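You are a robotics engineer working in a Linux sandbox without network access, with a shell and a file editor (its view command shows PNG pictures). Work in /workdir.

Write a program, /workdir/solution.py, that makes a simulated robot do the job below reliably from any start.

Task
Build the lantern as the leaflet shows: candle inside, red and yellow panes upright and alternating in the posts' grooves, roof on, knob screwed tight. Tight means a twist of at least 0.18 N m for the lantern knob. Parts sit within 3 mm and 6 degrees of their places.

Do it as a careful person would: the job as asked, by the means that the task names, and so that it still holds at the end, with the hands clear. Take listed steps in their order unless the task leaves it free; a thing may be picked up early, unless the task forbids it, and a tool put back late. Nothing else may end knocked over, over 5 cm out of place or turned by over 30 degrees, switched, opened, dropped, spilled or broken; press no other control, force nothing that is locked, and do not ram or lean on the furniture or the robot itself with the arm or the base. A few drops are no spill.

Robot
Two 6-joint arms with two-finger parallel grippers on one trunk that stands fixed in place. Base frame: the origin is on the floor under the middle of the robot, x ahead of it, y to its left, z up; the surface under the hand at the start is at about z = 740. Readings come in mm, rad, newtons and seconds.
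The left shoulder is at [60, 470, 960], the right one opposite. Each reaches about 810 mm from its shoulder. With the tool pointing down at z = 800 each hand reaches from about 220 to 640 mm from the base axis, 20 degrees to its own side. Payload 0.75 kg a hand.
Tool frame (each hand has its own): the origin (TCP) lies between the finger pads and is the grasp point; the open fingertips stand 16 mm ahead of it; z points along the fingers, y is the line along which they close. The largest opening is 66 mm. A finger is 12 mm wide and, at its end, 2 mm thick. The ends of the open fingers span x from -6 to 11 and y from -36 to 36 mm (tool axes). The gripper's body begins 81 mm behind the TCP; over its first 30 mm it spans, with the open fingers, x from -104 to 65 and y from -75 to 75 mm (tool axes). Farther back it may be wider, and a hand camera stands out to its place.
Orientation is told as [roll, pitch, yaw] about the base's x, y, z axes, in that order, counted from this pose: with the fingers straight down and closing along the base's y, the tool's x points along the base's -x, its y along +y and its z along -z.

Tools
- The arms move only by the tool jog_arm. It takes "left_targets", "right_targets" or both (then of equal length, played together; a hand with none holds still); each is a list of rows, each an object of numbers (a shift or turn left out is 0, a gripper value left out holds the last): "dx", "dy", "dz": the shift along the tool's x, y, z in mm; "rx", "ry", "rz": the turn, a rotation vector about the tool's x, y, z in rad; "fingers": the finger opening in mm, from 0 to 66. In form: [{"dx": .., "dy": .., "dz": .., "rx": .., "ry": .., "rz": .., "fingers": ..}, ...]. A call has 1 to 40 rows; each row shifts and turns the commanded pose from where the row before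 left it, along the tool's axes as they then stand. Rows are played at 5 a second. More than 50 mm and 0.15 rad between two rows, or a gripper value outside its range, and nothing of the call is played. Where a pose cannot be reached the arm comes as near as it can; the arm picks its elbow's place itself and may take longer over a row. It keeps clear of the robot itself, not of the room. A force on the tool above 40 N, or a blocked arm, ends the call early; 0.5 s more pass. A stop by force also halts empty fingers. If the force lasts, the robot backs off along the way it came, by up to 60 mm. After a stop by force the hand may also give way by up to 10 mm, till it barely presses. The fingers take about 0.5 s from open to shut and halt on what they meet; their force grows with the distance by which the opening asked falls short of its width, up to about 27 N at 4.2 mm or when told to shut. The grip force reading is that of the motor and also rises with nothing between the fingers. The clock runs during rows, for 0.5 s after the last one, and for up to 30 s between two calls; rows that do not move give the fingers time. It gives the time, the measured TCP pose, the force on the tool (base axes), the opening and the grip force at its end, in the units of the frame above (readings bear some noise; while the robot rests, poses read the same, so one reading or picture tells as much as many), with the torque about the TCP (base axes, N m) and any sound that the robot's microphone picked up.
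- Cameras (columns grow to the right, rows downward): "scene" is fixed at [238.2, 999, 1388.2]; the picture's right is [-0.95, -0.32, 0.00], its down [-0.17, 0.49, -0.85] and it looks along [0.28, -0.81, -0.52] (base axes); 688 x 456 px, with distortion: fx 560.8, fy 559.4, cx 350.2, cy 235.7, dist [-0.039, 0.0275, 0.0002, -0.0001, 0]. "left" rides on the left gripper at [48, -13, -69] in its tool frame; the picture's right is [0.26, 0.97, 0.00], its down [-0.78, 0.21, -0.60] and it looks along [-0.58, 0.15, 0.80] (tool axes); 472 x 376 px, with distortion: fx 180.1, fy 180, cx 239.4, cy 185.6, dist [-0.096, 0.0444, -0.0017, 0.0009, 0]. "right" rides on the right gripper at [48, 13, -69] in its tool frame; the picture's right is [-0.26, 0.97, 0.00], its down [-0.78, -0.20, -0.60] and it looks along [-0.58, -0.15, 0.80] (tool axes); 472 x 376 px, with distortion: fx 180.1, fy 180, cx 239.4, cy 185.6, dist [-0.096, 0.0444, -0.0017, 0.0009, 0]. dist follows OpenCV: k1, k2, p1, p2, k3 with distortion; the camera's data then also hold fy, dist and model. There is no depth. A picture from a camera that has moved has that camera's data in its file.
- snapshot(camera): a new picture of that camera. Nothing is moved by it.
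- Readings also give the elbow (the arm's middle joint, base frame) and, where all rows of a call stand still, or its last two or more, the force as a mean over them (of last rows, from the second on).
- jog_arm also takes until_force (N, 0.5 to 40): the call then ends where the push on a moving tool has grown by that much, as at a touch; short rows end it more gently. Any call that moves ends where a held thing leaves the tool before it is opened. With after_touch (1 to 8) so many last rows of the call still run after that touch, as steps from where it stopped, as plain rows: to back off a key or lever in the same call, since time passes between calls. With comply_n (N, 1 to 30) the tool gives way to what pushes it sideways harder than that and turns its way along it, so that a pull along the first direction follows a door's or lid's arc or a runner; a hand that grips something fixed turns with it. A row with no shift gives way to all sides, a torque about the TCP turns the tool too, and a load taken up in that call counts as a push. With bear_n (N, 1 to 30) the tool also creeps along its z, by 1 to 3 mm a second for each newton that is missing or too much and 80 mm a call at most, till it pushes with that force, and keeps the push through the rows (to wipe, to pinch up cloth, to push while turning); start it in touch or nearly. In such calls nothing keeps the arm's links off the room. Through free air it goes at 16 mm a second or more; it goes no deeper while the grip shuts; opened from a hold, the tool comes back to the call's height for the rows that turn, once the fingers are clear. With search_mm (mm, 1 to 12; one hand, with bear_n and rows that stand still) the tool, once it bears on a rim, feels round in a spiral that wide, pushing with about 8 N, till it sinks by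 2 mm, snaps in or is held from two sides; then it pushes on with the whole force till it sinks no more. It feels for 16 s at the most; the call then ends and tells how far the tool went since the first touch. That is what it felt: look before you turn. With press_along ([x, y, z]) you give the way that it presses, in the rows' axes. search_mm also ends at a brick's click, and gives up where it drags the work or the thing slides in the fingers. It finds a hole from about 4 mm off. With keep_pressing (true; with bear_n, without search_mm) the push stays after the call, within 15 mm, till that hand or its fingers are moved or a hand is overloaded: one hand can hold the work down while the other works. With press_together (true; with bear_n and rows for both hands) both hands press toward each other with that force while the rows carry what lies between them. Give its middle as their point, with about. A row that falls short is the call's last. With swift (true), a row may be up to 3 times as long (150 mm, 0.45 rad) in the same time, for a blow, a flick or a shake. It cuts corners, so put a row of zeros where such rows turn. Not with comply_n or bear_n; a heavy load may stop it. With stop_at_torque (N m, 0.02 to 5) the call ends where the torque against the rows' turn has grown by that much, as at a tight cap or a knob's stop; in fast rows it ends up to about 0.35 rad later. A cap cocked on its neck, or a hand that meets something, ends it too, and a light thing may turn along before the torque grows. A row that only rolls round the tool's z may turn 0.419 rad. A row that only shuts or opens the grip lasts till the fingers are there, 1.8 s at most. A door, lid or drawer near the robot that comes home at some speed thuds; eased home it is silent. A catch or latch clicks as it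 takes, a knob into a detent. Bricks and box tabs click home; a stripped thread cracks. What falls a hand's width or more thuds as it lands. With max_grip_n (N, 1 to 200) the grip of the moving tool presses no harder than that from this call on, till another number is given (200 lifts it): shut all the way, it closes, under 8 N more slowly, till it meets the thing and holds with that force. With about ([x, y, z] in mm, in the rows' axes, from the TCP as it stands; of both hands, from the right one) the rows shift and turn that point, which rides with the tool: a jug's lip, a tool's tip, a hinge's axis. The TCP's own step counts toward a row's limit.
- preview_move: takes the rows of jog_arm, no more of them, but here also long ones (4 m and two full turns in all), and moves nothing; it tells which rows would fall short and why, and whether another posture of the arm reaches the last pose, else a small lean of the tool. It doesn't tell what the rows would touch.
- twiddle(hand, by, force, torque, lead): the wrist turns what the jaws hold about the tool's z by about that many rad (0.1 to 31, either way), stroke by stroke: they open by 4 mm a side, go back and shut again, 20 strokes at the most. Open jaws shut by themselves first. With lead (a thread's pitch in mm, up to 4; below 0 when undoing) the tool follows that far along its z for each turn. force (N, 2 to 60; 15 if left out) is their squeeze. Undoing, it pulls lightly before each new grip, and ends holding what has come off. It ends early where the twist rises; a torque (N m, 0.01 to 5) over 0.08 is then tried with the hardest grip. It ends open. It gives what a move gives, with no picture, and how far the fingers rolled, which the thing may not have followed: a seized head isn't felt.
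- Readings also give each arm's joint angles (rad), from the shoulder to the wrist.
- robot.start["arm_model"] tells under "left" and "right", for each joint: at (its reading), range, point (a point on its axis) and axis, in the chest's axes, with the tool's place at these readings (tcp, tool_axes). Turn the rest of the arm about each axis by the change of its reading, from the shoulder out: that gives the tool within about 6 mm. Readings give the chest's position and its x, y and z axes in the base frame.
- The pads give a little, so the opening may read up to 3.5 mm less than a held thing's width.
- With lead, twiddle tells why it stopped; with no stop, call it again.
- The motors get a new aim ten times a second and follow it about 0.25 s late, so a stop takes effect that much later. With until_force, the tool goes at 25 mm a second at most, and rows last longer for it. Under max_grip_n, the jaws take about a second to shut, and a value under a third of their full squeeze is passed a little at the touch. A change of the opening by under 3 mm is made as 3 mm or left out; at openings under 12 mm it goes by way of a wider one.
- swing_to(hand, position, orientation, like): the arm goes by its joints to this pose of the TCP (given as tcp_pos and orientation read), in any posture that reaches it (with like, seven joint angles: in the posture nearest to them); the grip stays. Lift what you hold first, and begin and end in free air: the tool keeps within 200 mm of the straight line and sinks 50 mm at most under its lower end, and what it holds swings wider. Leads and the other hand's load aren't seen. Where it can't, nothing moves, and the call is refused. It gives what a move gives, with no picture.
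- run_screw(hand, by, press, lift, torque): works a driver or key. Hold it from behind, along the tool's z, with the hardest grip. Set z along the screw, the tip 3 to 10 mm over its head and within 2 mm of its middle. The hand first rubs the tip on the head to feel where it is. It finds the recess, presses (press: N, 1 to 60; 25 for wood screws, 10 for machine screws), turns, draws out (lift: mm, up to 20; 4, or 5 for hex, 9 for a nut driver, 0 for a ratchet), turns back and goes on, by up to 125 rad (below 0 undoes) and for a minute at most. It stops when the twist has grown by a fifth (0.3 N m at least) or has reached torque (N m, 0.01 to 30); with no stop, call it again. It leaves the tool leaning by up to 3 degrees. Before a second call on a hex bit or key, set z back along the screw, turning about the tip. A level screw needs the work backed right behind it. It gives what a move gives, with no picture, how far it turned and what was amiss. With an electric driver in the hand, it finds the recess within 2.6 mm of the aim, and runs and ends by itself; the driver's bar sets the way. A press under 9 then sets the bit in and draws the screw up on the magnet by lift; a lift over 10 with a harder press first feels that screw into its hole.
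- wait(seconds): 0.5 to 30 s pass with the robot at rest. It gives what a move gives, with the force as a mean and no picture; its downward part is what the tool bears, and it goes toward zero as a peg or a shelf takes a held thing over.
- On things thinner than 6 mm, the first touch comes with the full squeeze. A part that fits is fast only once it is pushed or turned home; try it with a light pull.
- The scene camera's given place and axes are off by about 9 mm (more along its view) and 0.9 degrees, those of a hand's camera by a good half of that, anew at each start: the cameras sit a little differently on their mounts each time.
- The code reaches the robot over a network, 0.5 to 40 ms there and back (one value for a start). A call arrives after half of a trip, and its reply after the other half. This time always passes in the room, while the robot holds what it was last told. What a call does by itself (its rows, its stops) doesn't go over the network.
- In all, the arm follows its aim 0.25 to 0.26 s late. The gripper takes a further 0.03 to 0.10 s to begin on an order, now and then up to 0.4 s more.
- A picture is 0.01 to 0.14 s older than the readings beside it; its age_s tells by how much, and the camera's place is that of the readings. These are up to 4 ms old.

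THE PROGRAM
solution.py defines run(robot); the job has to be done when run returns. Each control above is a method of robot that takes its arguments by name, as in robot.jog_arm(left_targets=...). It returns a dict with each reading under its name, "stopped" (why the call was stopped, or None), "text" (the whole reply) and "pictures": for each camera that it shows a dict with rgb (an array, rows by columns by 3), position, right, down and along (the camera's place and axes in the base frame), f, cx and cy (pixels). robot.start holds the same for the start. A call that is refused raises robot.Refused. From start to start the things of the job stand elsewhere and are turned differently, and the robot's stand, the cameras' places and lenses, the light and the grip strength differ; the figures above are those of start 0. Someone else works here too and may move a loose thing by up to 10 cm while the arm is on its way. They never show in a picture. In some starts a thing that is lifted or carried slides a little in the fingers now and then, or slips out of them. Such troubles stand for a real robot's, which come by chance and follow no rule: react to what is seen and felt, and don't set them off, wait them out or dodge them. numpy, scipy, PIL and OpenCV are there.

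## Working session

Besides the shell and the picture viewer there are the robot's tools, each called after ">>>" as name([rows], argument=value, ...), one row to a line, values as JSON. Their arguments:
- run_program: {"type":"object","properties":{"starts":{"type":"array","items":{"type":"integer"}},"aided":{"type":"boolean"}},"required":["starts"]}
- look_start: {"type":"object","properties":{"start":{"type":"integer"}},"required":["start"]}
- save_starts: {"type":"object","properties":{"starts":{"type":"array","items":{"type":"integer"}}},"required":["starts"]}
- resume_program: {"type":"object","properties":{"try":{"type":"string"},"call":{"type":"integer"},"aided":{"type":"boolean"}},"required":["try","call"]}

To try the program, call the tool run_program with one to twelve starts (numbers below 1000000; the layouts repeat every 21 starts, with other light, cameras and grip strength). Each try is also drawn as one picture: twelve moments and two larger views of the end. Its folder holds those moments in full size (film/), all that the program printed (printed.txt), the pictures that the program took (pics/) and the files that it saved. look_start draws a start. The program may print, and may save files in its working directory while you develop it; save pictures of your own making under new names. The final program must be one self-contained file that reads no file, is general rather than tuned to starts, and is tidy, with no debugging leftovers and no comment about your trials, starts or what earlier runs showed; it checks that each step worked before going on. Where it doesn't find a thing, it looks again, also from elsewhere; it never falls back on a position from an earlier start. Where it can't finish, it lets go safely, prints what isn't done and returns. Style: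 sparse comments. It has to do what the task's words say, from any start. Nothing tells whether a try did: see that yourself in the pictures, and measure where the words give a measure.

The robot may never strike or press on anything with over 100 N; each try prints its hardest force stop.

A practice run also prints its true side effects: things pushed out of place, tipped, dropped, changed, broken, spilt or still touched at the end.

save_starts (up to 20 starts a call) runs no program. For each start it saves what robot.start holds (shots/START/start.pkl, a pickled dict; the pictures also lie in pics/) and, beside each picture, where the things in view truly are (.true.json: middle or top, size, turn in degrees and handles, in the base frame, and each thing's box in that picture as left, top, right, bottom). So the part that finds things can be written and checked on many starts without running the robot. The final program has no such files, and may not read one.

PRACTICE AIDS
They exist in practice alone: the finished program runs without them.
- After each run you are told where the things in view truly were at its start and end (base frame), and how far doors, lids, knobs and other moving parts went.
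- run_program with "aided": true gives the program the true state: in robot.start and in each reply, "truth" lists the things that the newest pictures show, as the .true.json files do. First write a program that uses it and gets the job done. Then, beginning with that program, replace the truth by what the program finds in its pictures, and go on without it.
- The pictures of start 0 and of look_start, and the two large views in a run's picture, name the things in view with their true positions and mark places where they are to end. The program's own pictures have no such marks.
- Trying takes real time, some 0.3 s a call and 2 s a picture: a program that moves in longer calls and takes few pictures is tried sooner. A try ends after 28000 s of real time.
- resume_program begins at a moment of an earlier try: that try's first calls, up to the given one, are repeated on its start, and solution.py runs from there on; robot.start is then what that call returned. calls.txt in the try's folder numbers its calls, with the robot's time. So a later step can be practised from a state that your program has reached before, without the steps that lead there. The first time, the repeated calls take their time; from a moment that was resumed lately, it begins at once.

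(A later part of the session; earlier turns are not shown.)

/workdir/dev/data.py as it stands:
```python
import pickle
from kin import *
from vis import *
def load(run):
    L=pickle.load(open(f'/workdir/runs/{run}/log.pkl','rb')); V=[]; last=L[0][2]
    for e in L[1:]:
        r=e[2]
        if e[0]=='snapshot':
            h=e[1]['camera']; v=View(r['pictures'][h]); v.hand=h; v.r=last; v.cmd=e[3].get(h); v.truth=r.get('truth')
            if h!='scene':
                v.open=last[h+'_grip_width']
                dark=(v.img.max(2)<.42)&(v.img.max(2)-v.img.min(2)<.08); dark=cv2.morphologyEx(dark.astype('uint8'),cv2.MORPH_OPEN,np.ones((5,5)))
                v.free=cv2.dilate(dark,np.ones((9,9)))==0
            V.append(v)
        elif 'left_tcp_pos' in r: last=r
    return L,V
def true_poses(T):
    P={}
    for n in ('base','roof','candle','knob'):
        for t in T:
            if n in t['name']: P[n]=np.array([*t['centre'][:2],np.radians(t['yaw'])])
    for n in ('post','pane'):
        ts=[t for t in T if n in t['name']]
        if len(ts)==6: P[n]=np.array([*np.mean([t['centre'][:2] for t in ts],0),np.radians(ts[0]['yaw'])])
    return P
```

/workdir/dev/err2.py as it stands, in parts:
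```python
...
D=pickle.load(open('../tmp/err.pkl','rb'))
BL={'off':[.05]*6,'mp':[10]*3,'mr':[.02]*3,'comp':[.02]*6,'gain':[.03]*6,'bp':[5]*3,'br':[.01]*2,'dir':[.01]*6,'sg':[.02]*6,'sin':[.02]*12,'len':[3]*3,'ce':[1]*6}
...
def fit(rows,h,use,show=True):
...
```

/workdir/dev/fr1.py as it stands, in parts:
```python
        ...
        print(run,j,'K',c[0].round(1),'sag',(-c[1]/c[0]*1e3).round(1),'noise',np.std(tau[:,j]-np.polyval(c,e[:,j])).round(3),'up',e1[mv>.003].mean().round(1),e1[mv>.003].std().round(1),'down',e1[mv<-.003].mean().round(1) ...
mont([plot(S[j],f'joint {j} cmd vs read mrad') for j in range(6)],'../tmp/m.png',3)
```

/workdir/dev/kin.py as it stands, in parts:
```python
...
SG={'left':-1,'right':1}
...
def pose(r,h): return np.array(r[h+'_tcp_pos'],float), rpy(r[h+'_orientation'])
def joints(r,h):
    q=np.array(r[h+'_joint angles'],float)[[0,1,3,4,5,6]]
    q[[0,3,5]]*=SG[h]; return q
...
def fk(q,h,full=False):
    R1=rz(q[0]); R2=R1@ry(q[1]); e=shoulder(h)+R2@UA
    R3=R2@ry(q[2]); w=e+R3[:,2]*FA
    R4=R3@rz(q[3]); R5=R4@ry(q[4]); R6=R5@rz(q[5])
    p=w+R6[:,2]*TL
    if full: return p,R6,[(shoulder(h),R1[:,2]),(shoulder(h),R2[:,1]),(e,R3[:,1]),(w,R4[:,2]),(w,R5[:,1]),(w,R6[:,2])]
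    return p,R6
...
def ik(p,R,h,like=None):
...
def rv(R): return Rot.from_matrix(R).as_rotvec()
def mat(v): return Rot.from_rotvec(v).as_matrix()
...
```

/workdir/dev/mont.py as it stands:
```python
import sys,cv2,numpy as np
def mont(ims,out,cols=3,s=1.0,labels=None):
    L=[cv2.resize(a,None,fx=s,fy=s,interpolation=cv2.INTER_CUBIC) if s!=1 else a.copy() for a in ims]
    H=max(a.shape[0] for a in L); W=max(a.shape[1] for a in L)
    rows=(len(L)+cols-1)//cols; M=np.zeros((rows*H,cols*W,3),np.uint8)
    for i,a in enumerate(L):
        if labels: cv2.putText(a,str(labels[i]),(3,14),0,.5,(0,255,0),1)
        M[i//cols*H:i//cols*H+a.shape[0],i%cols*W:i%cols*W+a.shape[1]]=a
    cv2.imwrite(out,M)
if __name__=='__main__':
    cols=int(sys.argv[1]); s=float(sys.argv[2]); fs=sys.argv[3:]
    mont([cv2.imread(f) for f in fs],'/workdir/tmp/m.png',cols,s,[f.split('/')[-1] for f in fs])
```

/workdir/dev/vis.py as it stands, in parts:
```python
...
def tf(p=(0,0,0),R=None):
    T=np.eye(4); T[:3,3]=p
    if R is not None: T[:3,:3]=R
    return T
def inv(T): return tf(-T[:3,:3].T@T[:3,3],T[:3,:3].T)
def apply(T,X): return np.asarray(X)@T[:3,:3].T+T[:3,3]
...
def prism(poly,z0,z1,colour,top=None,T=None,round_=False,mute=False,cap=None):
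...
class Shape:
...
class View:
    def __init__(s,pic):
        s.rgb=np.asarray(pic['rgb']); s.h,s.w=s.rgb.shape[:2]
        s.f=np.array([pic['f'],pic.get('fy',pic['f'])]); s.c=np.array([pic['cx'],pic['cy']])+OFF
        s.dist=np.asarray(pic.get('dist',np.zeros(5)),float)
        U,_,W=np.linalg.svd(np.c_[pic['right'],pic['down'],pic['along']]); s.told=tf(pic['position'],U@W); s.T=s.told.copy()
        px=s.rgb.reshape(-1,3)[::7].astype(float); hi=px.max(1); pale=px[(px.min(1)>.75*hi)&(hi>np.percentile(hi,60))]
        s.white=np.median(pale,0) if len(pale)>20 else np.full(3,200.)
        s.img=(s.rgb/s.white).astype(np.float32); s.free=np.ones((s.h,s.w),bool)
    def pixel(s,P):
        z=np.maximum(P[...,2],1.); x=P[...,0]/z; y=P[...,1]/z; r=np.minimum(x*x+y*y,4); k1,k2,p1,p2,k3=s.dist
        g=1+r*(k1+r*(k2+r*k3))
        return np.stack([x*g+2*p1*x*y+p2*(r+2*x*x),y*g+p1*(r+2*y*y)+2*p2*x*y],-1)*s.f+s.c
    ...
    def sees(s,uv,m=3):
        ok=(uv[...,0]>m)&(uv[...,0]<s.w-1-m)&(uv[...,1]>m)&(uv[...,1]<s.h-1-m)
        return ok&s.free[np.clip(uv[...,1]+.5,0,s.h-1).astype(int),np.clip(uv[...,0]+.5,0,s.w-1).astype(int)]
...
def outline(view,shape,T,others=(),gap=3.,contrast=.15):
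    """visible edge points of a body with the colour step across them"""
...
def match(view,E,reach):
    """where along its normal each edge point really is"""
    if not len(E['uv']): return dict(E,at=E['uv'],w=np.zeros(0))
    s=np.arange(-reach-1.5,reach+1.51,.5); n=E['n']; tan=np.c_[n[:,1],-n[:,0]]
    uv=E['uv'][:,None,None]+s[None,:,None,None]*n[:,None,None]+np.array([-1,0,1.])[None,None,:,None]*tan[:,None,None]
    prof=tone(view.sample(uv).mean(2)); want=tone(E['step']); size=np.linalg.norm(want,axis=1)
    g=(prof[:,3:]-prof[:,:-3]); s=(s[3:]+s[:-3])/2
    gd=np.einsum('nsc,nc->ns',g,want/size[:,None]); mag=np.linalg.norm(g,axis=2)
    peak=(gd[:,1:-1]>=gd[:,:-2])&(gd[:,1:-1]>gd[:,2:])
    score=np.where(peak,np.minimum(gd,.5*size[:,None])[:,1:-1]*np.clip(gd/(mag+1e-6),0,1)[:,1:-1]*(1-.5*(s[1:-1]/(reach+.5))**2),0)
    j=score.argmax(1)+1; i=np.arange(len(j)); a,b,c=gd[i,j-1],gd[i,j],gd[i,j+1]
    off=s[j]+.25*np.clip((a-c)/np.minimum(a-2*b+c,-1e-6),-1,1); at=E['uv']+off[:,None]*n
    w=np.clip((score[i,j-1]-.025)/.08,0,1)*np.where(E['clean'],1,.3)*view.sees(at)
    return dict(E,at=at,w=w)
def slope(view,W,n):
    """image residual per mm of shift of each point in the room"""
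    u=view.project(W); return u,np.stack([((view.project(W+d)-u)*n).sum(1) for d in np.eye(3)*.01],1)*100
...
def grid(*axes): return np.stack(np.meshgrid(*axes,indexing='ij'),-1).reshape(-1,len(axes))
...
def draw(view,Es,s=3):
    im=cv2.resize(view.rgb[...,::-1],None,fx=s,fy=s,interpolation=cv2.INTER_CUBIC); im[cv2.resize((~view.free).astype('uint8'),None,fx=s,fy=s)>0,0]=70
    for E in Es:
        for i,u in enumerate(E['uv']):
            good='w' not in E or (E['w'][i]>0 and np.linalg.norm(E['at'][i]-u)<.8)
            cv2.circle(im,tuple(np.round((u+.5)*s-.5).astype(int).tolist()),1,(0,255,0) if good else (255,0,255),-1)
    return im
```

View /workdir/tmp/m.png

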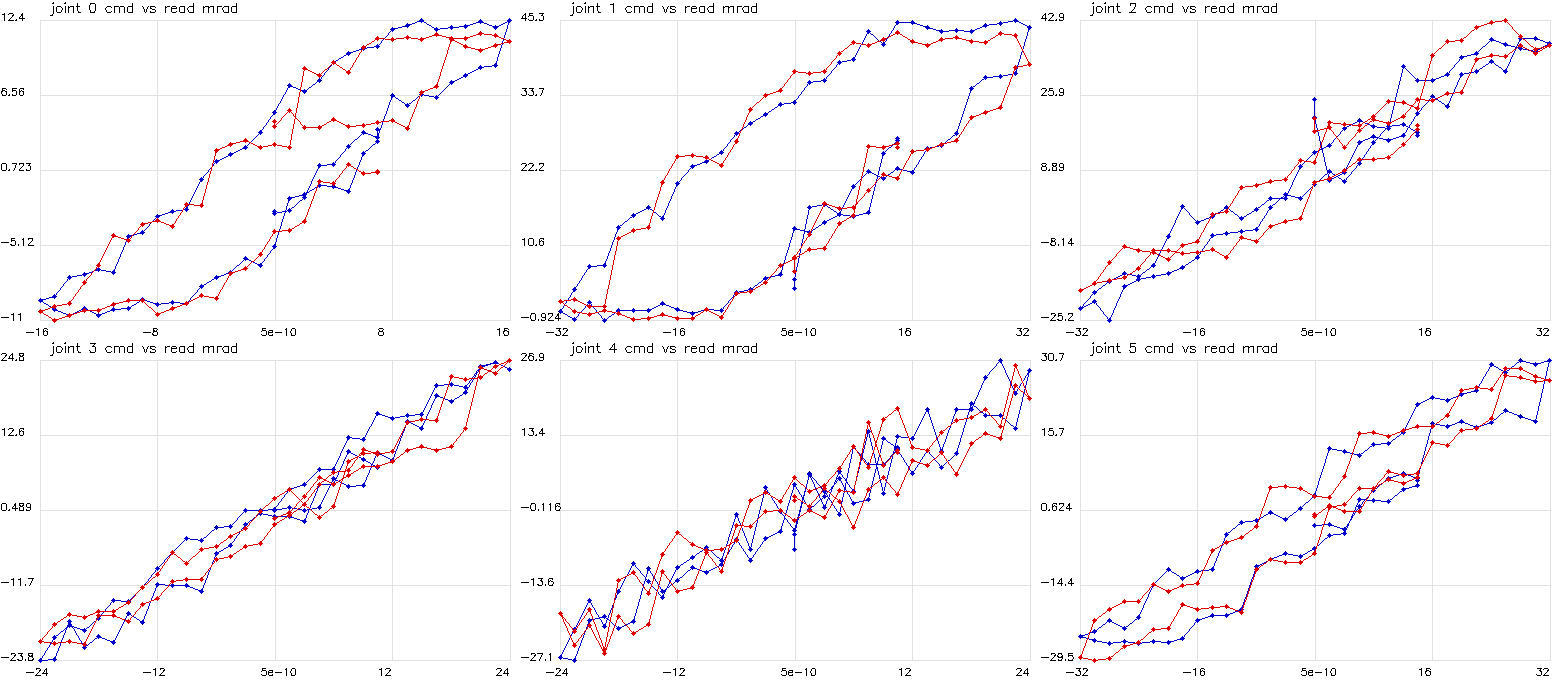

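```bash
cd /workdir/dev; cat > fr2.py <<'EOF'
from kin import *
np.set_printoptions(precision=1,suppress=True,linewidth=220)
h='left'
L=pickle.load(open(f'../runs/007_start0/log.pkl','rb'))[1:]
q0=ik(*L[0][3][h],h)
for e in L[20:42]+L[70:82]:
    r=e[2]; print(e[0][:4],(ik(*e[3][h],h)-q0)*1e3,(joints(r,h)-q0)*1e3,(ik(*pose(r,h),h)-joints(r,h))*1e3,np.array(r[h+'_tcp_pos']),r[h+'_wrist_force'],r[h+'_moment'])
EOF
python3 fr2.py
```

```text
jog_ [13.  26.  26.  19.5 19.5 26. ] [11.6 44.5 37.9 19.  24.  30.6] [ 0.2 -0.1 -0.6  1.3 -0.2 -2.5] [494.  263.9 967.9] [-3.7, 2.1, -0.7] [0.08, 0.02, -0.07]
jog_ [12. 24. 24. 18. 18. 24.] [11.6 44.5 37.9 19.  19.  30.6] [ 0.2 -1.1  0.6  1.8 -0.9 -0.9] [494.8 263.6 967.9] [-4.0, 1.9, -2.0] [-0.07, 0.01, -0.01]
jog_ [11.  22.  22.  16.5 16.5 22. ] [11.6 44.5 33.9 19.  19.  23.6] [ 0.  -0.9  1.4  1.6 -1.   0.9] [495.4 263.2 968.7] [-5.4, 3.8, -3.6] [-0.04, -0.11, -0.09]
jog_ [10. 20. 20. 15. 15. 20.] [11.6 44.5 31.9 16.  14.  23.6] [ 0.7 -1.   2.4 -0.1 -3.6  0.2] [496.7 261.9 968.9] [5.7, -2.9, 0.3] [0.13, 0.01, -0.01]
jog_ [ 9.  18.  18.  13.5 13.5 18. ] [11.6 44.5 30.9 16.  17.  23.6] [ 0.3 -0.4 -0.4 -0.1  1.1 -1. ] [496.  262.  969.8] [-4.3, 3.0, -3.7] [0.03, -0.12, -0.03]
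jog_ [ 8. 16. 16. 12. 12. 16.] [11.6 44.5 30.9 16.  12.  23.6] [ 0.   0.4 -1.7 -0.6  0.8 -0.5] [497.1 261.2 969.7] [3.5, -1.3, -1.0] [0.0, 0.04, -0.1]
jog_ [ 7.  14.  14.  10.5 10.5 14. ] [ 9.6 44.5 30.9 16.  12.  23.6] [ 0.7  0.3 -1.6  0.1  1.2 -1.8] [496.8 260.8 969.7] [1.5, 0.2, -3.2] [-0.02, -0.12, -0.11]
jog_ [ 6. 12. 12.  9.  9. 12.] [ 9.6 42.5 30.9 10.   5.  16.6] [ 0.5 -1.1  1.5  1.9 -2.1 -0.4] [497.6 259.4 970.3] [4.9, -1.8, -2.7] [0.03, -0.04, -0.11]
jog_ [ 5.  10.  10.   7.5  7.5 10. ] [ 9.6 42.5 19.9 10.  14.  14.6] [ 0.2  0.9 -1.5  2.2  0.1 -0.7] [498.3 258.9 973.5] [0.8, 0.5, -3.0] [-0.01, -0.08, -0.06]
jog_ [4. 8. 8. 6. 6. 8.] [ 9.6 39.5 17.9  7.   4.  14.6] [-0.5 -0.4  1.   0.1 -0.8 -0.8] [499.5 256.8 975.3] [9.9, -4.3, -0.1] [0.13, 0.08, -0.08]
jog_ [3.  6.  6.  4.5 4.5 6. ] [ 7.6 39.5 17.9  7.   9.  13.6] [ 0.  -0.8  2.1 -0.  -2.1 -2.1] [498.3 256.6 975.2] [0.4, 0.9, -4.2] [0.04, -0.12, -0.11]
jog_ [2. 4. 4. 3. 3. 4.] [ 7.6 35.5 17.9  3.   2.  13.6] [-0.8  0.4  0.3  1.7 -1.6 -1.2] [499.4 255.1 977. ] [8.6, -3.2, -0.8] [0.13, 0.05, -0.06]
jog_ [1.  2.  2.  1.5 1.5 2. ] [ 7.6 35.5 14.9  3.   7.  13.6] [-0.3  0.2 -0.5  0.8 -0.7 -0.7] [499.1 255.3 978.3] [-1.3, 1.8, -4.2] [-0.02, -0.13, -0.13]
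jog_ [ 0.  0.  0. -0.  0.  0.] [ 4.6 34.5 10.9 -0.  -2.   4.6] [ 0.6 -2.   1.9  0.6 -1.7 -1.1] [500.4 252.8 980.2] [9.5, -3.9, -0.1] [0.1, 0.08, -0.09]
jog_ [-1.  -2.  -2.  -1.5 -1.5 -2. ] [ 4.6 32.5  9.9 -0.  -0.   0.6] [-1.  -0.4 -0.2  0.5 -0.3  0.3] [500.  252.1 981.3] [6.6, -2.3, -1.5] [0.01, 0.08, -0.13]
jog_ [-2. -4. -4. -3. -3. -4.] [ 2.6 30.5  2.9 -0.   5.   0.6] [-0.2  0.1 -0.4  0.4 -1.  -1.9] [500.3 251.3 984.2] [-3.5, 1.2, -4.1] [-0.04, -0.09, -0.1]
jog_ [-3.  -6.  -6.  -4.5 -4.5 -6. ] [ 0.6 28.5  0.9 -2.  -5.   0.6] [ 1.3  0.7  1.6 -0.2 -2.2 -0.6] [501.9 249.6 984.8] [9.6, -3.0, 0.1] [0.09, 0.05, -0.06]
jog_ [-4. -8. -8. -6. -6. -8.] [ 0.6 28.5 -1.1 -2.  -0.  -0.4] [ 0.7 -0.7  1.1 -0.3 -1.  -1.1] [501.1 249.7 986.3] [-0.9, 0.2, -3.4] [0.04, -0.13, -0.13]
jog_ [ -5.  -10.  -10.   -7.5  -7.5 -10. ] [ 0.6 25.5 -1.1 -5.  -9.  -0.4] [-0.6 -0.7 -1.1  0.5 -0.2 -1.6] [502.4 247.8 988.4] [9.9, -4.1, 0.3] [0.15, 0.07, -0.1]
jog_ [ -6. -12. -12.  -9.  -9. -12.] [-2.4 23.5 -1.1 -5.  -5.  -2.4] [ 0.  -0.   1.5  0.9 -1.8 -1.9] [501.  247.3 988.3] [-0.1, 1.0, -4.5] [0.01, -0.12, -0.1]
jog_ [ -7.  -14.  -14.  -10.5 -10.5 -14. ] [ -2.4  23.5  -3.1  -7.   -7.  -11.4] [-0.1 -0.9  1.5  0.6 -1.6 -0.1] [501.4 246.5 989.3] [0.4, 0.7, -4.6] [0.04, -0.05, -0.1]
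jog_ [ -8. -16. -16. -12. -12. -16.] [ -4.4  20.5  -3.1  -9.  -10.  -11.4] [ 1.5 -0.5  0.1 -0.  -0.4 -0.5] [501.6 245.6 991. ] [4.3, -1.7, -2.1] [0.07, 0.04, -0.12]
jog_ [ 5.  10.  10.   7.5  7.5 10. ] [-0.4 16.5 17.9  9.   4.   4.6] [-0.6 -1.   1.   0.9 -2.2 -2.3] [497.4 253.  986.8] [0.8, -1.5, 2.5] [-0.08, 0.05, 0.09]
jog_ [ 6. 12. 12.  9.  9. 12.] [ 0.6 25.5 17.9  9.  14.   6.6] [ 1.4 -0.8  1.4 -0.3 -1.3 -1.9] [496.1 255.  982.3] [-7.9, 4.0, -1.7] [-0.09, -0.12, 0.07]
jog_ [ 7.  14.  14.  10.5 10.5 14. ] [ 2.6 25.5 17.9  9.  11.   6.6] [ 0.3  1.1 -0.5 -1.6 -0.  -1.1] [496.9 254.8 981.9] [1.7, -1.5, 2.6] [0.05, 0.08, 0.07]
wait [ 7.  14.  14.  10.5 10.5 14. ] [ 2.6 25.5 17.9  9.  11.   6.6] [ 1.3  1.5 -1.1 -1.5  0.2 -0.1] [497.2 255.2 981.9] [1.6, -0.6, 2.4] [0.05, 0.06, 0.1]
wait [ 7.  14.  14.  10.5 10.5 14. ] [ 2.6 25.5 17.9  9.  11.   6.6] [ 1.3  1.5 -1.1 -1.5  0.2 -0.1] [497.2 255.2 981.9] [1.1, -1.2, 2.6] [0.04, 0.1, 0.1]
wait [ 7.  14.  14.  10.5 10.5 14. ] [ 2.6 25.5 17.9  9.  11.   6.6] [ 1.3  1.5 -1.1 -1.5  0.2 -0.1] [497.2 255.2 981.9] [1.1, -1.5, 2.1] [0.01, 0.09, 0.1]
jog_ [  6.8 -23.  -45.9 -36.3  23.5  41.3] [  2.6   9.5 -25.1 -31.   21.   39.6] [ 0.6 -0.1  0.8  0.3 -1.4 -0.3] [ 499.1  245.4 1002.7] [-0.1, -1.1, -4.5] [0.02, -0.13, 0.11]
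jog_ [  6.8 -23.  -45.9 -36.3  23.5  41.3] [  2.6   9.5 -27.1 -31.   21.   39.6] [ 0.5  0.6  0.1  0.3  0.7 -0.4] [ 499.2  245.3 1003.2] [-0.6, -0.2, -4.8] [0.04, -0.13, 0.12]
jog_ [ 11.5   4.4  43.5  23.7 -37.3  35.7] [  9.6  13.5  43.9  17.  -35.   39.6] [ 0.4 -1.2  2.  -0.  -2.4 -0.2] [502.2 258.2 980.2] [0.9, -0.8, 3.5] [-0.02, 0.1, 0.01]
jog_ [ 11.5   4.4  43.5  23.7 -37.3  35.7] [  9.6  13.5  45.9  17.  -37.   39.6] [ 0.6 -1.3  1.5 -0.  -1.8 -0. ] [502.2 258.3 979.8] [0.1, -0.6, 2.7] [0.0, 0.14, 0.02]
jog_ [-23.3  23.  -32.4  27.2   3.1 -20. ] [-18.4  34.5 -18.1  28.    5.   -7.4] [-0.6 -0.5  0.6  0.9 -1.1 -0.5] [501.9 245.  988.5] [-10.6, 5.7, -2.5] [-0.09, -0.04, -0.08]
jog_ [-23.3  23.  -32.4  27.2   3.1 -20. ] [-18.4  35.5 -22.1  28.    9.   -9.4] [-1.  -0.5  0.9  0.9 -2.4 -0.9] [502.  244.7 989.1] [-11.0, 6.7, -3.3] [-0.08, -0.04, -0.07]
```

```bash
cd /workdir/dev; cat > fing.py <<'EOF'
from err2 import *
from mont import mont
BL['bp']=[20]*3; BL['br']=[.005]*2
import vis; vis.TABLE_Z=-1e6
FC=(.2,.19,.18)
def finger(g,s):
    def sec(xa,xb,ta,tb):
        P=np.array([[xb,0],[xb,tb],[xa,ta],[xa,0]],float); P[:,1]*=s; return P if s>0 else P[::-1]
    return Shape([prism(sec(g['xa1'],g['xb1'],g['t1'],g['t1']),-14,g['zt'],FC,top=sec(g['xa0'],g['xb0'],g['t0'],g['t0']))])
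g=dict(xa0=-5,xb0=6,t0=2,xa1=-6,xb1=16,t1=14,zt=16)
sets=[]
for (run,h),rows in D.items():
    if (run,h)==('006_start4','right'): rows=rows[:15]
    P,e,c=fit(rows,h,['off','mp','mr','bp','br'],False)
    L,V=load(run); V=[v for v in V if v.hand==h][:4]
    for v in V: v.free[:]=True
    sets.append([h,np.r_[P['mp'],P['mr']],V])
pickle.dump(sets,open('../tmp/fing.pkl','wb'))
EOF
python3 fing.py; cat > fing2.py <<'EOF'
from data import *
from mont import mont
np.set_printoptions(precision=2,suppress=True,linewidth=220)
exec(open('fing.py').read().split("import vis;")[1].split("sets=[]")[0].replace(' vis.TABLE_Z','import vis; vis.TABLE_Z'))
MOUNT={'left':tf((47.9,-11.9,-68.45),mat([-.5429,-.4167,1.2648])),'right':tf((47.55,12.8,-68.4),mat([-.4475,-.5807,1.7604]))}
sets=pickle.load(open('../tmp/fing.pkl','rb')); keys=list(g); ng=len(keys); X=[s[1].copy() for s in sets]; g0=dict(g)
def cam(h,x): T=MOUNT[h]@tf(R=mat(x[3:])); T[:3,3]+=x[:3]; return T
for reach in (10,8,6,4,3,2,2,2):
    N=ng+6*len(sets); H=np.eye(N)*1e-3; b=np.zeros(N); rr=[]; ims=[]
    H[6,6]+=1; b[6]+=g['zt']-16
    for i,(h,x0,V) in enumerate(sets):
        o=ng+6*i; pr=np.r_[[1.]*3,[1/.003**2]*3]; H[o:o+6,o:o+6]+=np.diag(pr); b[o:o+6]+=pr*(X[i]-x0)
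        for v in V:
            v.T=cam(h,X[i]); Ms=[]; B={s:(finger(g,s),tf((0,s*v.open/2,0))) for s in (1,-1)}
            for s in B:
                E=outline(v,*B[s],[B[-s]],2,.5); k=E['X'][:,2]>-13; E={a:c[k] for a,c in E.items()}
                M=match(v,E,reach); Ms.append(M); W=apply(B[s][1],M['X']); u,A=slope(v,W,M['n']); r=((u-M['at'])*M['n']).sum(1); J=np.zeros((len(r),N))
                for j,kk in enumerate(keys):
                    d=finger({**g,kk:g[kk]+.1},s); J[:,j]=((d.A[M['e']]+M['t'][:,None]*(d.B[M['e']]-d.A[M['e']])-M['X'])*A).sum(1)*10
                J[:,o:o+3]=-A; J[:,o+3:o+6]=-np.cross(W-v.T[:3,3],A)@v.T[:3,:3]
                w=M['w']/(1+(r/(.4*reach))**2); H+=J.T@(w[:,None]*J); b+=J.T@(w*r); rr.append(r[w>0])
            ims.append(draw(v,Ms,4)[440:900,560:1400])
    d=-np.linalg.solve(H,b)
    for j,k in enumerate(keys): g[k]+=d[j]
    for i in range(len(sets)): X[i]+=d[ng+6*i:][:6]
    print(reach,np.median(np.abs(np.concatenate(rr))).round(3),{k:round(float(x),2) for k,x in g.items()})
for x,s in zip(X,sets): print(s[0],x[:3],(x-s[1])*[1,1,1,57,57,57])
mont([ims[i] for i in (0,2,4,6)],'../tmp/m.png',2,.9)
pickle.dump(X,open('../tmp/fingX.pkl','wb'))
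EOF
python3 fing2.py
```

```text
10 1.829 {'xa0': -1.42, 'xb0': 8.94, 't0': 1.21, 'xa1': -5.68, 'xb1': 14.84, 't1': 14.0, 'zt': 14.9}
8 0.33 {'xa0': -1.18, 'xb0': 8.81, 't0': 1.21, 'xa1': -5.63, 'xb1': 14.89, 't1': 13.65, 'zt': 15.37}
6 0.258 {'xa0': -1.11, 'xb0': 8.78, 't0': 1.25, 'xa1': -5.65, 'xb1': 14.86, 't1': 13.73, 'zt': 15.41}
4 0.238 {'xa0': -1.08, 'xb0': 8.79, 't0': 1.32, 'xa1': -5.69, 'xb1': 14.81, 't1': 13.87, 'zt': 15.36}
3 0.219 {'xa0': -1.09, 'xb0': 8.78, 't0': 1.36, 'xa1': -5.72, 'xb1': 14.78, 't1': 13.97, 'zt': 15.36}
2 0.198 {'xa0': -1.09, 'xb0': 8.76, 't0': 1.4, 'xa1': -5.77, 'xb1': 14.72, 't1': 14.12, 'zt': 15.38}
2 0.178 {'xa0': -1.1, 'xb0': 8.74, 't0': 1.41, 'xa1': -5.79, 'xb1': 14.7, 't1': 14.18, 'zt': 15.4}
2 0.173 {'xa0': -1.1, 'xb0': 8.74, 't0': 1.42, 'xa1': -5.8, 'xb1': 14.69, 't1': 14.2, 'zt': 15.41}
left [-3.19 -1.06  0.09] [ 0.01 -0.04 -0.03 -0.   -0.06 -0.21]
right [  2.89  -0.58 -10.75] [ 0.03 -0.32 -0.35 -0.03  0.04 -0.14]
left [ 4.83  0.48 -7.83] [-0.14 -0.14  0.51  0.03  0.02 -0.15]
right [-6.23  0.75  3.35] [ 0.07 -1.03 -0.16  0.08  0.08  0.06]
left [-1.51 -0.82 -9.88] [ 0.13 -0.55  0.46  0.05 -0.03 -0.25]
right [3.09 6.26 0.73] [-0.1  -0.8   0.15  0.01  0.03 -0.09]
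```

View /workdir/tmp/m.png

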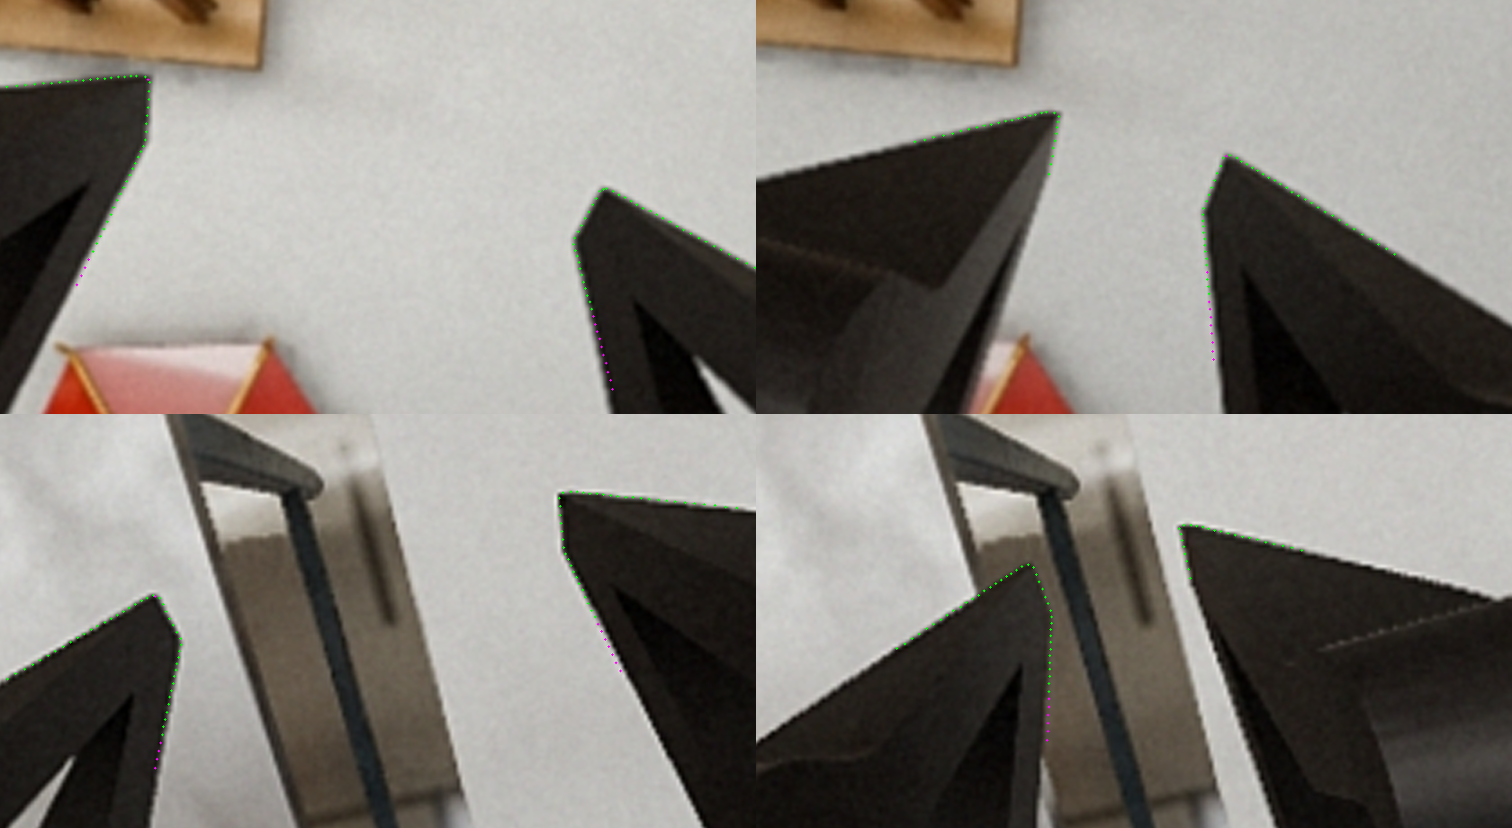

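```bash
cd /workdir/dev; python3 - <<'EOF'
s=open('fing.py').read()
s=s.replace("def sec(xa,xb,ta,tb):","def sec(xa,xb,ta,tb,y):").replace("[[xb,0],[xb,tb],[xa,ta],[xa,0]]","[[xb,y],[xb,tb],[xa,ta],[xa,y]]").replace("g['t1'],g['t1'])","g['t1'],g['t1'],g['y1'])").replace("g['t0'],g['t0'])","g['t0'],g['t0'],g['y0'])").replace("zt=16)","zt=16,y0=0,y1=0)").replace("xa0=-5,xb0=6","xa0=-1,xb0=9")
open('fing.py','w').write(s)
EOF
python3 fing2.py | tail -7; cat > fing3.py <<'EOF'
from data import *
from mont import mont
import vis; vis.TABLE_Z=-1e6
from scipy.optimize import minimize
np.set_printoptions(precision=1,suppress=True,linewidth=220)
MOUNT={'left':tf((47.9,-11.9,-68.45),mat([-.5429,-.4167,1.2648])),'right':tf((47.55,12.8,-68.4),mat([-.4475,-.5807,1.7604]))}
sets=pickle.load(open('../tmp/fing.pkl','rb')); X=pickle.load(open('../tmp/fingX.pkl','rb'))
def cam(h,x): T=MOUNT[h]@tf(R=mat(x[3:])); T[:3,3]+=x[:3]; return T
# space carving of one finger from the bright pixels of all pictures
xs=np.arange(-30,50,1.); ys=np.arange(-4,50,1.); zs=np.arange(-82,20,1.); Gd=grid(xs,ys,zs); cnt=np.zeros(len(Gd)); seen=np.zeros(len(Gd))
for (h,x0,V),x in zip(sets,X):
    for v in V:
        v.T=cam(h,x); bright=(v.img.max(2)>.72)|(v.img.max(2)-v.img.min(2)>.2)
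        for s in (1,-1):
            W=Gd*[1,s,1]+[0,s*v.open/2,0]; P=apply(inv(v.T),W); uv=v.pixel(P); ok=v.sees(uv,1)&(P[:,2]>3)&((P[:,0]**2+P[:,1]**2)<3.5*P[:,2]**2)
            u=uv[ok].round().astype(int); cnt[np.flatnonzero(ok)]+=bright[u[:,1],u[:,0]]; seen+=ok
occ=((cnt<=1)&(seen>3)).reshape(len(xs),len(ys),len(zs))
for z in range(14,-82,-6):
    o=occ[:,:,int(z+82)]; i,j=np.nonzero(o)
    if len(i): print(z,'x',xs[i].min(),xs[i].max(),'y',ys[j].min(),ys[j].max(),'xmax at y',[int(xs[i[ys[j]==y]].max()) if (ys[j]==y).any() else None for y in (2,8,14,20,26,32,38)])
EOF
python3 fing3.py
```

```text
2 0.114 {'xa0': -1.37, 'xb0': 8.47, 't0': 1.57, 'xa1': -11.99, 'xb1': 14.42, 't1': 14.84, 'zt': 15.96, 'y0': 0.11, 'y1': 3.0}
left [-3.25 -1.55  0.04] [-0.05 -0.53 -0.07 -0.02  0.06 -0.2 ]
right [  2.97  -0.38 -10.96] [ 0.12 -0.12 -0.56 -0.05  0.04 -0.16]
left [ 4.94  0.31 -8.07] [-0.02 -0.31  0.27  0.03  0.   -0.14]
right [-6.29  1.19  3.32] [ 0.   -0.6  -0.19  0.06 -0.03  0.05]
left [-1.55 -1.25 -9.97] [ 0.09 -0.98  0.38  0.03  0.06 -0.22]
right [3.06 6.65 0.79] [-0.13 -0.4   0.22 -0.01 -0.03 -0.06]
14 x -30.0 8.0 y 1.0 39.0 xmax at y [8, 4, -1, -6, -11, -16, -29]
8 x -30.0 10.0 y 1.0 40.0 xmax at y [10, 7, 2, -3, -8, -12, -18]
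2 x -30.0 12.0 y 1.0 49.0 xmax at y [12, 10, 6, 1, -4, -9, -14]
-4 x -30.0 14.0 y 1.0 49.0 xmax at y [11, 12, 9, 4, -1, -6, -11]
-10 x -30.0 16.0 y 1.0 49.0 xmax at y [None, 14, 12, 7, 3, -2, -8]
-16 x -30.0 18.0 y 1.0 49.0 xmax at y [17, 16, 15, 11, 6, 1, -4]
-22 x -30.0 19.0 y 1.0 48.0 xmax at y [19, 18, 17, 14, 9, 4, 2]
-28 x -30.0 21.0 y 2.0 44.0 xmax at y [21, 20, 18, 17, 13, 9, 6]
-34 x -30.0 22.0 y 2.0 42.0 xmax at y [22, 22, 20, 19, 16, 15, 6]
-40 x -30.0 24.0 y 2.0 39.0 xmax at y [24, 23, 22, 21, 21, 17, 4]
-46 x -30.0 26.0 y 2.0 38.0 xmax at y [26, 26, 26, 26, 26, 16, -2]
-52 x -30.0 30.0 y 3.0 49.0 xmax at y [None, 30, 30, 29, 27, 8, -5]
-58 x -30.0 34.0 y 2.0 49.0 xmax at y [33, 33, 32, 28, 23, 8, -5]
-64 x -30.0 37.0 y 2.0 49.0 xmax at y [29, 20, 32, 23, 19, 8, -3]
-70 x -30.0 42.0 y -4.0 47.0 xmax at y [41, 40, 40, 31, 19, 8, 7]
-76 x 14.0 44.0 y -4.0 13.0 xmax at y [42, 37, None, None, None, None, None]
```

```bash
cd /workdir
cd dev; cat > fr3.py <<'EOF'
from kin import *
np.set_printoptions(precision=1,suppress=True,linewidth=220)
def lever(q,h):
    p,R,J=fk(q,h,True); s,e,w=J[0][0],J[2][0],J[3][0]
    tool=[np.cross(R[:,2],[0,0,-1])@a for o,a in J]
    fa=np.sin(q[1]+q[2]); ua=np.sin(q[1]+.196)
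    return ua,fa,tool
for run in ('006_start0','006_start2','006_start4'):
  L=pickle.load(open(f'../runs/{run}/log.pkl','rb'))[1:]
  for h in SG:
    rows=[]; prev=None
    for e in L:
        if e[0]=='jog_arm' and h+'_targets' in e[1] and len(e[1][h+'_targets'])>3 and 'dx' in e[1][h+'_targets'][0] and prev is not None:
            p,R=e[3][h]; qc=ik(p,R,h); q=joints(e[2],h); n=len(e[1][h+'_targets'])-2
            qb=ik(p+(prev[0]-p)*.3/n,R@mat(rv(R.T@prev[1])*.3/n),h)
            if qc is not None and qb is not None and np.abs(qc-q).max()<.07: rows.append((qc-q,qc-qb,lever(q,h)))
        prev=e[3].get(h)
    E=np.array([r[0] for r in rows])*1e3; Dv=np.array([r[1] for r in rows]); out=''
    for j in range(6):
        ok=np.abs(Dv[:,j])>.002; s=np.sign(Dv[:,j])
        A=np.array([[sj]+([r[2][0],r[2][1],r[2][2][j]] if j==1 else [r[2][1],r[2][2][j]] if j==2 else [r[2][2][j]] if j in(3,4) else [])+([1] if j not in (1,2) else []) for sj,r in zip(s,rows)])
        c=np.linalg.lstsq(A[ok],E[ok,j],rcond=None)[0]; out+=f' |{c} {np.std(E[ok,j]-A[ok]@c):.1f}'
    print(run[4:],h[0],len(rows),out)
EOF
python3 fr3.py
```

```text
start0 l 32  |[1.6 1. ] 3.0 |[ 12.5 -17.8  -7.4  -2.4] 3.9 |[  8.2 -11.6  -4. ] 6.5 |[ 2.  -4.4 -3.1] 2.9 |[ 3.1 -2.1  2.8] 4.7 |[4.3 0.2] 4.1
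start0 r 32  |[ 4.2 -0.7] 2.0 |[ 13.8 -18.9  -5.4  -2.4] 4.6 |[  8.6 -13.6  -1.7] 7.5 |[ 1.8 -8.4  2.5] 3.8 |[ 3.1 -3.5  0. ] 4.9 |[ 3.8 -0.3] 4.7
start2 l 32  |[4.2 0.6] 2.4 |[ 9.8 -9.2 -9.9 -2.3] 3.4 |[ 10.  -13.2   1. ] 4.5 |[ 3.1 -6.5 -3.1] 2.3 |[ 2.9 -7.6  3.1] 3.6 |[ 6.4 -0.6] 3.1
start2 r 32  |[3.5 0.4] 2.0 |[  7.3 -11.5  -9.9  -7.7] 3.4 |[  6.6 -10.2   9.3] 4.7 |[  0.5 -17.   -2. ] 4.2 |[  2.  -14.1  -1.4] 3.7 |[4.6 3.7] 4.5
start4 l 32  |[2.1 0.3] 3.2 |[  8.5  -3.1 -11.6  -0.7] 5.1 |[  9.1 -16.9  -0.7] 6.8 |[ 2.5 -5.6 -2.1] 3.6 |[ 1.7 -4.3  5.4] 4.3 |[ 5.7 -1.5] 4.6
start4 r 14  |[ 1.3 -0.6] 3.0 |[ 13.9 -36.5   2.6  -9.4] 2.9 |[  6.5 -12.5   2.6] 7.6 |[ 4.9 -0.2  0.1] 3.3 |[ -1.4 -17.8   1.3] 5.4 |[ 3.8 -0.2] 5.4
```

```bash
cd /workdir; mkdir -p src; cat > src/a_geom.py <<'EOF'
"""Builds the festival lantern: candle, posts, panes, roof, knob. Lengths in mm, angles in rad."""
import cv2
import numpy as np
from scipy.spatial.transform import Rotation

TABLE_Z = 740.0
SIXTH = np.pi / 3
UP = np.array([0.0, 0.0, 1.0])
DOWN = np.diag([-1.0, 1.0, -1.0])


class Trouble(Exception):
    """A step did not work."""


# ---------------------------------------------------------------- geometry

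def rx(a):
    c, s = np.cos(a), np.sin(a)
    return np.array([[1, 0, 0], [0, c, -s], [0, s, c]])


def ry(a):
    c, s = np.cos(a), np.sin(a)
    return np.array([[c, 0, s], [0, 1, 0], [-s, 0, c]])


def rz(a):
    c, s = np.cos(a), np.sin(a)
    return np.array([[c, -s, 0], [s, c, 0], [0, 0, 1]])


def mat(v):
    return cv2.Rodrigues(np.array(v, float))[0]


def rv(R):
    return Rotation.from_matrix(R).as_rotvec()


def tf(p=(0, 0, 0), R=None):
    T = np.eye(4)
    T[:3, 3] = p
    if R is not None:
        T[:3, :3] = R
    return T


def turn(R):
    return tf(R=R)


def lift(z):
    return tf((0, 0, z))


def inv(T):
    return tf(-T[:3, :3].T @ T[:3, 3], T[:3, :3].T)


def apply(T, X):
    return np.asarray(X) @ T[:3, :3].T + T[:3, 3]


def flat(x, y, yaw, z=TABLE_Z):
    return tf((x, y, z), rz(yaw))


def yaw_of(T):
    return np.arctan2(T[1, 0], T[0, 0])


def twist(A, B):
    """Shift and turn, in room axes, that take pose A to pose B."""
    S = B[:3, :3] @ A[:3, :3].T
    return np.r_[B[:3, 3] - A[:3, 3], rv(S)]


def between(A, B, t):
    d = twist(A, B) * t
    return tf(A[:3, 3] + d[:3], mat(d[3:]) @ A[:3, :3])


def norm(v):
    return np.linalg.norm(v, axis=-1)


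def unit(v):
    v = np.asarray(v, float)
    return v / np.maximum(norm(v), 1e-12)[..., None]


def wrap(a, period=2 * np.pi):
    return (a + period / 2) % period - period / 2


def grid(*axes):
    return np.stack(np.meshgrid(*axes, indexing='ij'), -1).reshape(-1, len(axes))


def ring(r, n, start=0.0):
    a = start + np.arange(n) * 2 * np.pi / n
    return r * np.c_[np.cos(a), np.sin(a)]


def rect(length, width, x=0.0, y=0.0):
    return np.array([[1, -1], [1, 1], [-1, 1], [-1, -1]]) * [length / 2, width / 2] + [x, y]


class Solid:
    """A convex prism or frustum. Its edges are looked for in pictures unless it is mute."""

    def __init__(self, poly, z0, z1, colour, top=None, at=None, smooth=False, mute=False, cap=None):
        n = len(poly)
        lo = np.c_[poly, np.broadcast_to(z0, n)].astype(float)
        hi = np.c_[poly if top is None else top, np.broadcast_to(z1, n)].astype(float)
        if at is not None:
            lo, hi = apply(at, lo), apply(at, hi)
        i = np.arange(n)
        j = np.roll(i, -1)
        sides = unit(np.cross(hi[j] - lo, hi - lo[j]))
        up, down = (unit(np.cross(v[n // 3] - v[0], v[2 * n // 3] - v[0])) for v in (hi, lo))
        self.normals = np.vstack([sides, up, -down])
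        self.offsets = np.r_[(sides * lo).sum(1), up @ hi[0], -down @ lo[0]]
        self.colours = np.outer(0.75 + 0.25 * np.clip(self.normals[:, 2], 0, 1), colour)
        if cap is not None:
            self.colours[n] = cap
        self.corners = np.vstack([lo, hi])
        k = 0 if mute else 3 * n
        self.a = np.vstack([hi, lo, lo[j]])[:k]
        self.b = np.vstack([hi[j], lo[j], hi[j]])[:k]
        self.n1 = self.normals[np.r_[i, i, i]][:k]
        self.n2 = self.normals[np.r_[[n] * n, [n + 1] * n, j]][:k]
        self.smooth = np.r_[[False] * 2 * n, [smooth] * n][:k]


class Shape:
    def __init__(self, *solids):
        self.solids = solids
        for key in ('a', 'b', 'n1', 'n2', 'smooth', 'corners'):
            setattr(self, key, np.concatenate([getattr(s, key) for s in solids]))
        self.middle = (self.corners.min(0) + self.corners.max(0)) / 2
        self.radius = norm(self.corners - self.middle).max()


def cast(scene, eye, rays):
    """Where the rays eye + t * ray first hit one of the (shape, pose) pairs, and the colour there."""
    t = np.full(len(rays), 1e9)
    colour = np.ones((len(rays), 3))
    ways = unit(rays)
    for shape, T in scene:
        to_middle = apply(T, shape.middle) - eye
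        near = np.flatnonzero(to_middle @ to_middle - (ways @ to_middle) ** 2 < shape.radius ** 2)
        if not len(near):
            continue
        origin = (eye - T[:3, 3]) @ T[:3, :3]
        local = (rays[near] @ T[:3, :3]).T
        for solid in shape.solids:
            slope = solid.normals @ local
            slope[np.abs(slope) < 1e-12] = 1e-12
            u = (solid.offsets - solid.normals @ origin)[:, None] / slope
            entries = np.where(slope < 0, u, -1e9)
            enter, leave = entries.max(0), np.where(slope > 0, u, 1e9).min(0)
            hit = (enter < leave) & (leave > 0) & (enter < t[near])
            t[near[hit]] = enter[hit]
            colour[near[hit]] = solid.colours[entries[:, hit].argmax(0)]
    return t, colour
EOF
cat > src/b_shapes.py <<'EOF'
# ---------------------------------------------------------------- the parts

# Colours are relative to the white of the table; ANY stands for one that cannot be foreseen.
WOOD, GOLD, RED, PINE = (.5, .26, .22), (.82, .6, .15), (.8, .16, .1), (.9, .73, .5)
YELLOW, WAX, BLACK, GREY = (.88, .7, .32), (1.0, .95, .82), (.05, .03, .03), (.2, .19, .18)
ANY = (np.nan,) * 3

DECK, ROD_TOP, POST_RING = 29.5, 200.0, 72.0
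TENON, POST_TOP = 14.0, 112.0
PANE_WIDTH, PANE_HEIGHT = 62.0, 108.0
CANDLE_HEIGHT, ROOF_HEIGHT, KNOB_HEIGHT = 70.0, 56.0, 40.0

BASE = Shape(
    Solid(ring(100, 6), 0, 5.9, GOLD), Solid(ring(92.9, 6), 5.9, DECK, WOOD),
    Solid(ring(3.4, 8), DECK, ROD_TOP, ANY, mute=True),
    *[Solid(rect(11.7, 7.6, POST_RING), DECK - 1, DECK + .02, BLACK, at=turn(rz(k * SIXTH))) for k in range(6)])
ROOF = Shape(
    Solid(ring(104.7, 6), 9.2, 38, RED, top=ring(17, 6)), Solid(ring(17, 24), 33, ROOF_HEIGHT, GOLD, smooth=True))
POST_RACK = Shape(Solid(rect(100.2, 170), 0, 22.5, PINE))
PANE_RACK = Shape(Solid(rect(270.2, 110), 0, 20.5, PINE))
POST = Shape(
    Solid([(9, -4.3), (9, 4.3), (-1.4, 10.6), (-1.4, -10.6)], 0, POST_TOP, WOOD),
    Solid(rect(7.6, 12.4, -5.2), 0, POST_TOP, WOOD))
PANES = {name: Shape(Solid(rect(PANE_WIDTH, 3), 0, PANE_HEIGHT, colour))
         for name, colour in (('red', RED), ('yellow', YELLOW))}
CANDLE = Shape(
    Solid(ring(17, 24), 0, 12, GOLD, smooth=True), Solid(ring(16, 24), 12, CANDLE_HEIGHT, WAX, smooth=True),
    Solid(ring(3.7, 12), CANDLE_HEIGHT - 1, CANDLE_HEIGHT + .02, GREY, smooth=True))
KNOB = Shape(
    Solid(ring(14.5, 16), 0, 20, GOLD, smooth=True), Solid(ring(7, 12), 20, 36, GOLD, smooth=True))


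def finger_section(side, x0, x1, y0, y1):
    return rect(x1 - x0, y1 - y0, (x0 + x1) / 2, side * (y0 + y1) / 2)


FINGERTIPS = {side: Shape(
    Solid(finger_section(side, -12, 14.4, 3, 14.8), -14, 16, GREY, top=finger_section(side, -1.4, 8.5, .1, 1.6)),
    Solid(finger_section(side, -14, 16, 2, 17), -20, -13, ANY, mute=True)) for side in (1, -1)}
FINGERS = {side: Shape(
    Solid(finger_section(side, -26, 26, 5, 31), -48, 16, ANY, top=finger_section(side, -1.4, 8.5, 0, 1.6)),
    Solid(finger_section(side, -26, 31, 4, 29), -62, -44, ANY, top=finger_section(side, -26, 27, 4, 31)),
    Solid(finger_section(side, -26, 38, -2, 24), -85, -60, ANY)) for side in (1, -1)}
EOF
cat > src/c_vision.py <<'EOF'
# ---------------------------------------------------------------- pictures

TONE = np.array([[.3, .9, .5], [.4, -.9, .5], [.3, 0, -1]], np.float32)


class View:
    """One picture. T is the camera's pose, free marks the pixels that the fingers do not hide."""

    def __init__(self, picture):
        self.rgb = np.asarray(picture['rgb'])[..., :3]
        self.height, self.width = self.rgb.shape[:2]
        self.f = np.array([picture['f'], picture.get('fy', picture['f'])], float)
        self.centre = np.array([picture['cx'], picture['cy']], float)
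        self.dist = np.asarray(picture.get('dist', np.zeros(5)), float)
        u, _, v = np.linalg.svd(np.c_[picture['right'], picture['down'], picture['along']])
        self.told = tf(picture['position'], u @ v)
        self.T = self.told
        pixels = self.rgb.reshape(-1, 3)[::7].astype(float)
        bright = pixels.max(1)
        pale = pixels[(pixels.min(1) > .75 * bright) & (bright >= np.percentile(bright, 70))]
        white = np.median(pale, 0) if len(pale) > 50 else np.full(3, 200.0)
        self.img = (self.rgb / np.maximum(white, 120)).astype(np.float32)
        self.tone = self.img @ TONE
        self.free = np.ones((self.height, self.width), bool)

    def project(self, X):
        P = apply(inv(self.T), X)
        z = np.maximum(P[..., 2], 1.0)
        x, y = P[..., 0] / z, P[..., 1] / z
        r = np.minimum(x * x + y * y, 4)
        k1, k2, p1, p2, k3 = self.dist
        g = 1 + r * (k1 + r * (k2 + r * k3))
        uv = np.stack([x * g + 2 * p1 * x * y + p2 * (r + 2 * x * x),
                       y * g + p1 * (r + 2 * y * y) + 2 * p2 * x * y], -1)
        return np.where(P[..., 2:] > 10, uv * self.f + self.centre, -1e4)

    def rays(self, uv):
        K = np.array([[self.f[0], 0, self.centre[0]], [0, self.f[1], self.centre[1]], [0, 0, 1]])
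        xy = cv2.undistortPointsIter(np.asarray(uv, float).reshape(-1, 1, 2), K, self.dist, None, None, (3, 30, 1e-4))
        return np.c_[xy[:, 0], np.ones(len(xy))] @ self.T[:3, :3].T

    def sees(self, uv):
        u, v = uv[..., 0], uv[..., 1]
        inside = (u > 3) & (u < self.width - 4) & (v > 3) & (v < self.height - 4)
        return inside & self.free[np.clip(v + .5, 0, self.height - 1).astype(int),
                                  np.clip(u + .5, 0, self.width - 1).astype(int)]

    def hide(self, scene, margin=7):
        us, vs = np.arange(1, self.width, 3), np.arange(1, self.height, 3)
        hit = cast(scene, self.T[:3, 3], self.rays(grid(us, vs)))[0] < 1e8
        mask = cv2.resize(hit.reshape(len(us), -1).T.astype(np.uint8), (self.width, self.height))
        self.free = self.free & (cv2.dilate(mask, np.ones((margin, margin))) == 0)

    def slopes(self, X):
        """Pixels per mm of shift along each room axis: points x 2 x 3."""
        return np.stack([self.project(X + d) - self.project(X - d) for d in np.eye(3) * .01], -1) * 50


def sample(image, uv):
    maps = uv.reshape(len(uv), -1, 2).astype(np.float32)
    parts = [cv2.remap(image, m[..., 0], m[..., 1], cv2.INTER_LINEAR, borderMode=cv2.BORDER_REPLICATE)
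             for m in np.array_split(maps, len(maps) // 30000 + 1)]
    return np.concatenate(parts).reshape(uv.shape[:-1] + image.shape[2:])


class Outline:
    """The visible edge points of a shape, with the step in colour that is due across each."""

    def __init__(self, view, shape, T, others=(), gap=2.5):
        eye = view.T[:3, 3]
        origin = (eye - T[:3, 3]) @ T[:3, :3]
        front1, front2 = (((origin - shape.a) * n).sum(1) > 0 for n in (shape.n1, shape.n2))
        edge = np.flatnonzero(np.where(shape.smooth, front1 ^ front2, front1 | front2))
        a, b = unit(shape.a[edge] - origin), unit(shape.b[edge] - origin)
        pixels = norm(a - b) * view.f[0]
        count = np.clip(np.round(pixels / gap), pixels > .8, 80).astype(int)
        t = (np.arange(count.sum()) - np.repeat(np.cumsum(count) - count, count) + .5) / np.repeat(count, count)
        edge = np.repeat(edge, count)
        near, far = norm(shape.a[edge] - origin), norm(shape.b[edge] - origin)
        t = t * near / (t * near + (1 - t) * far)
        X = shape.a[edge] + t[:, None] * (shape.b[edge] - shape.a[edge])
        keep = view.sees(view.project(apply(T, X)))
        edge, X, t = edge[keep], X[keep], t[keep]
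        W = apply(T, X)
        uv, ray = view.project(W), W - eye
        along = unit(shape.b[edge] - shape.a[edge]) @ T[:3, :3].T
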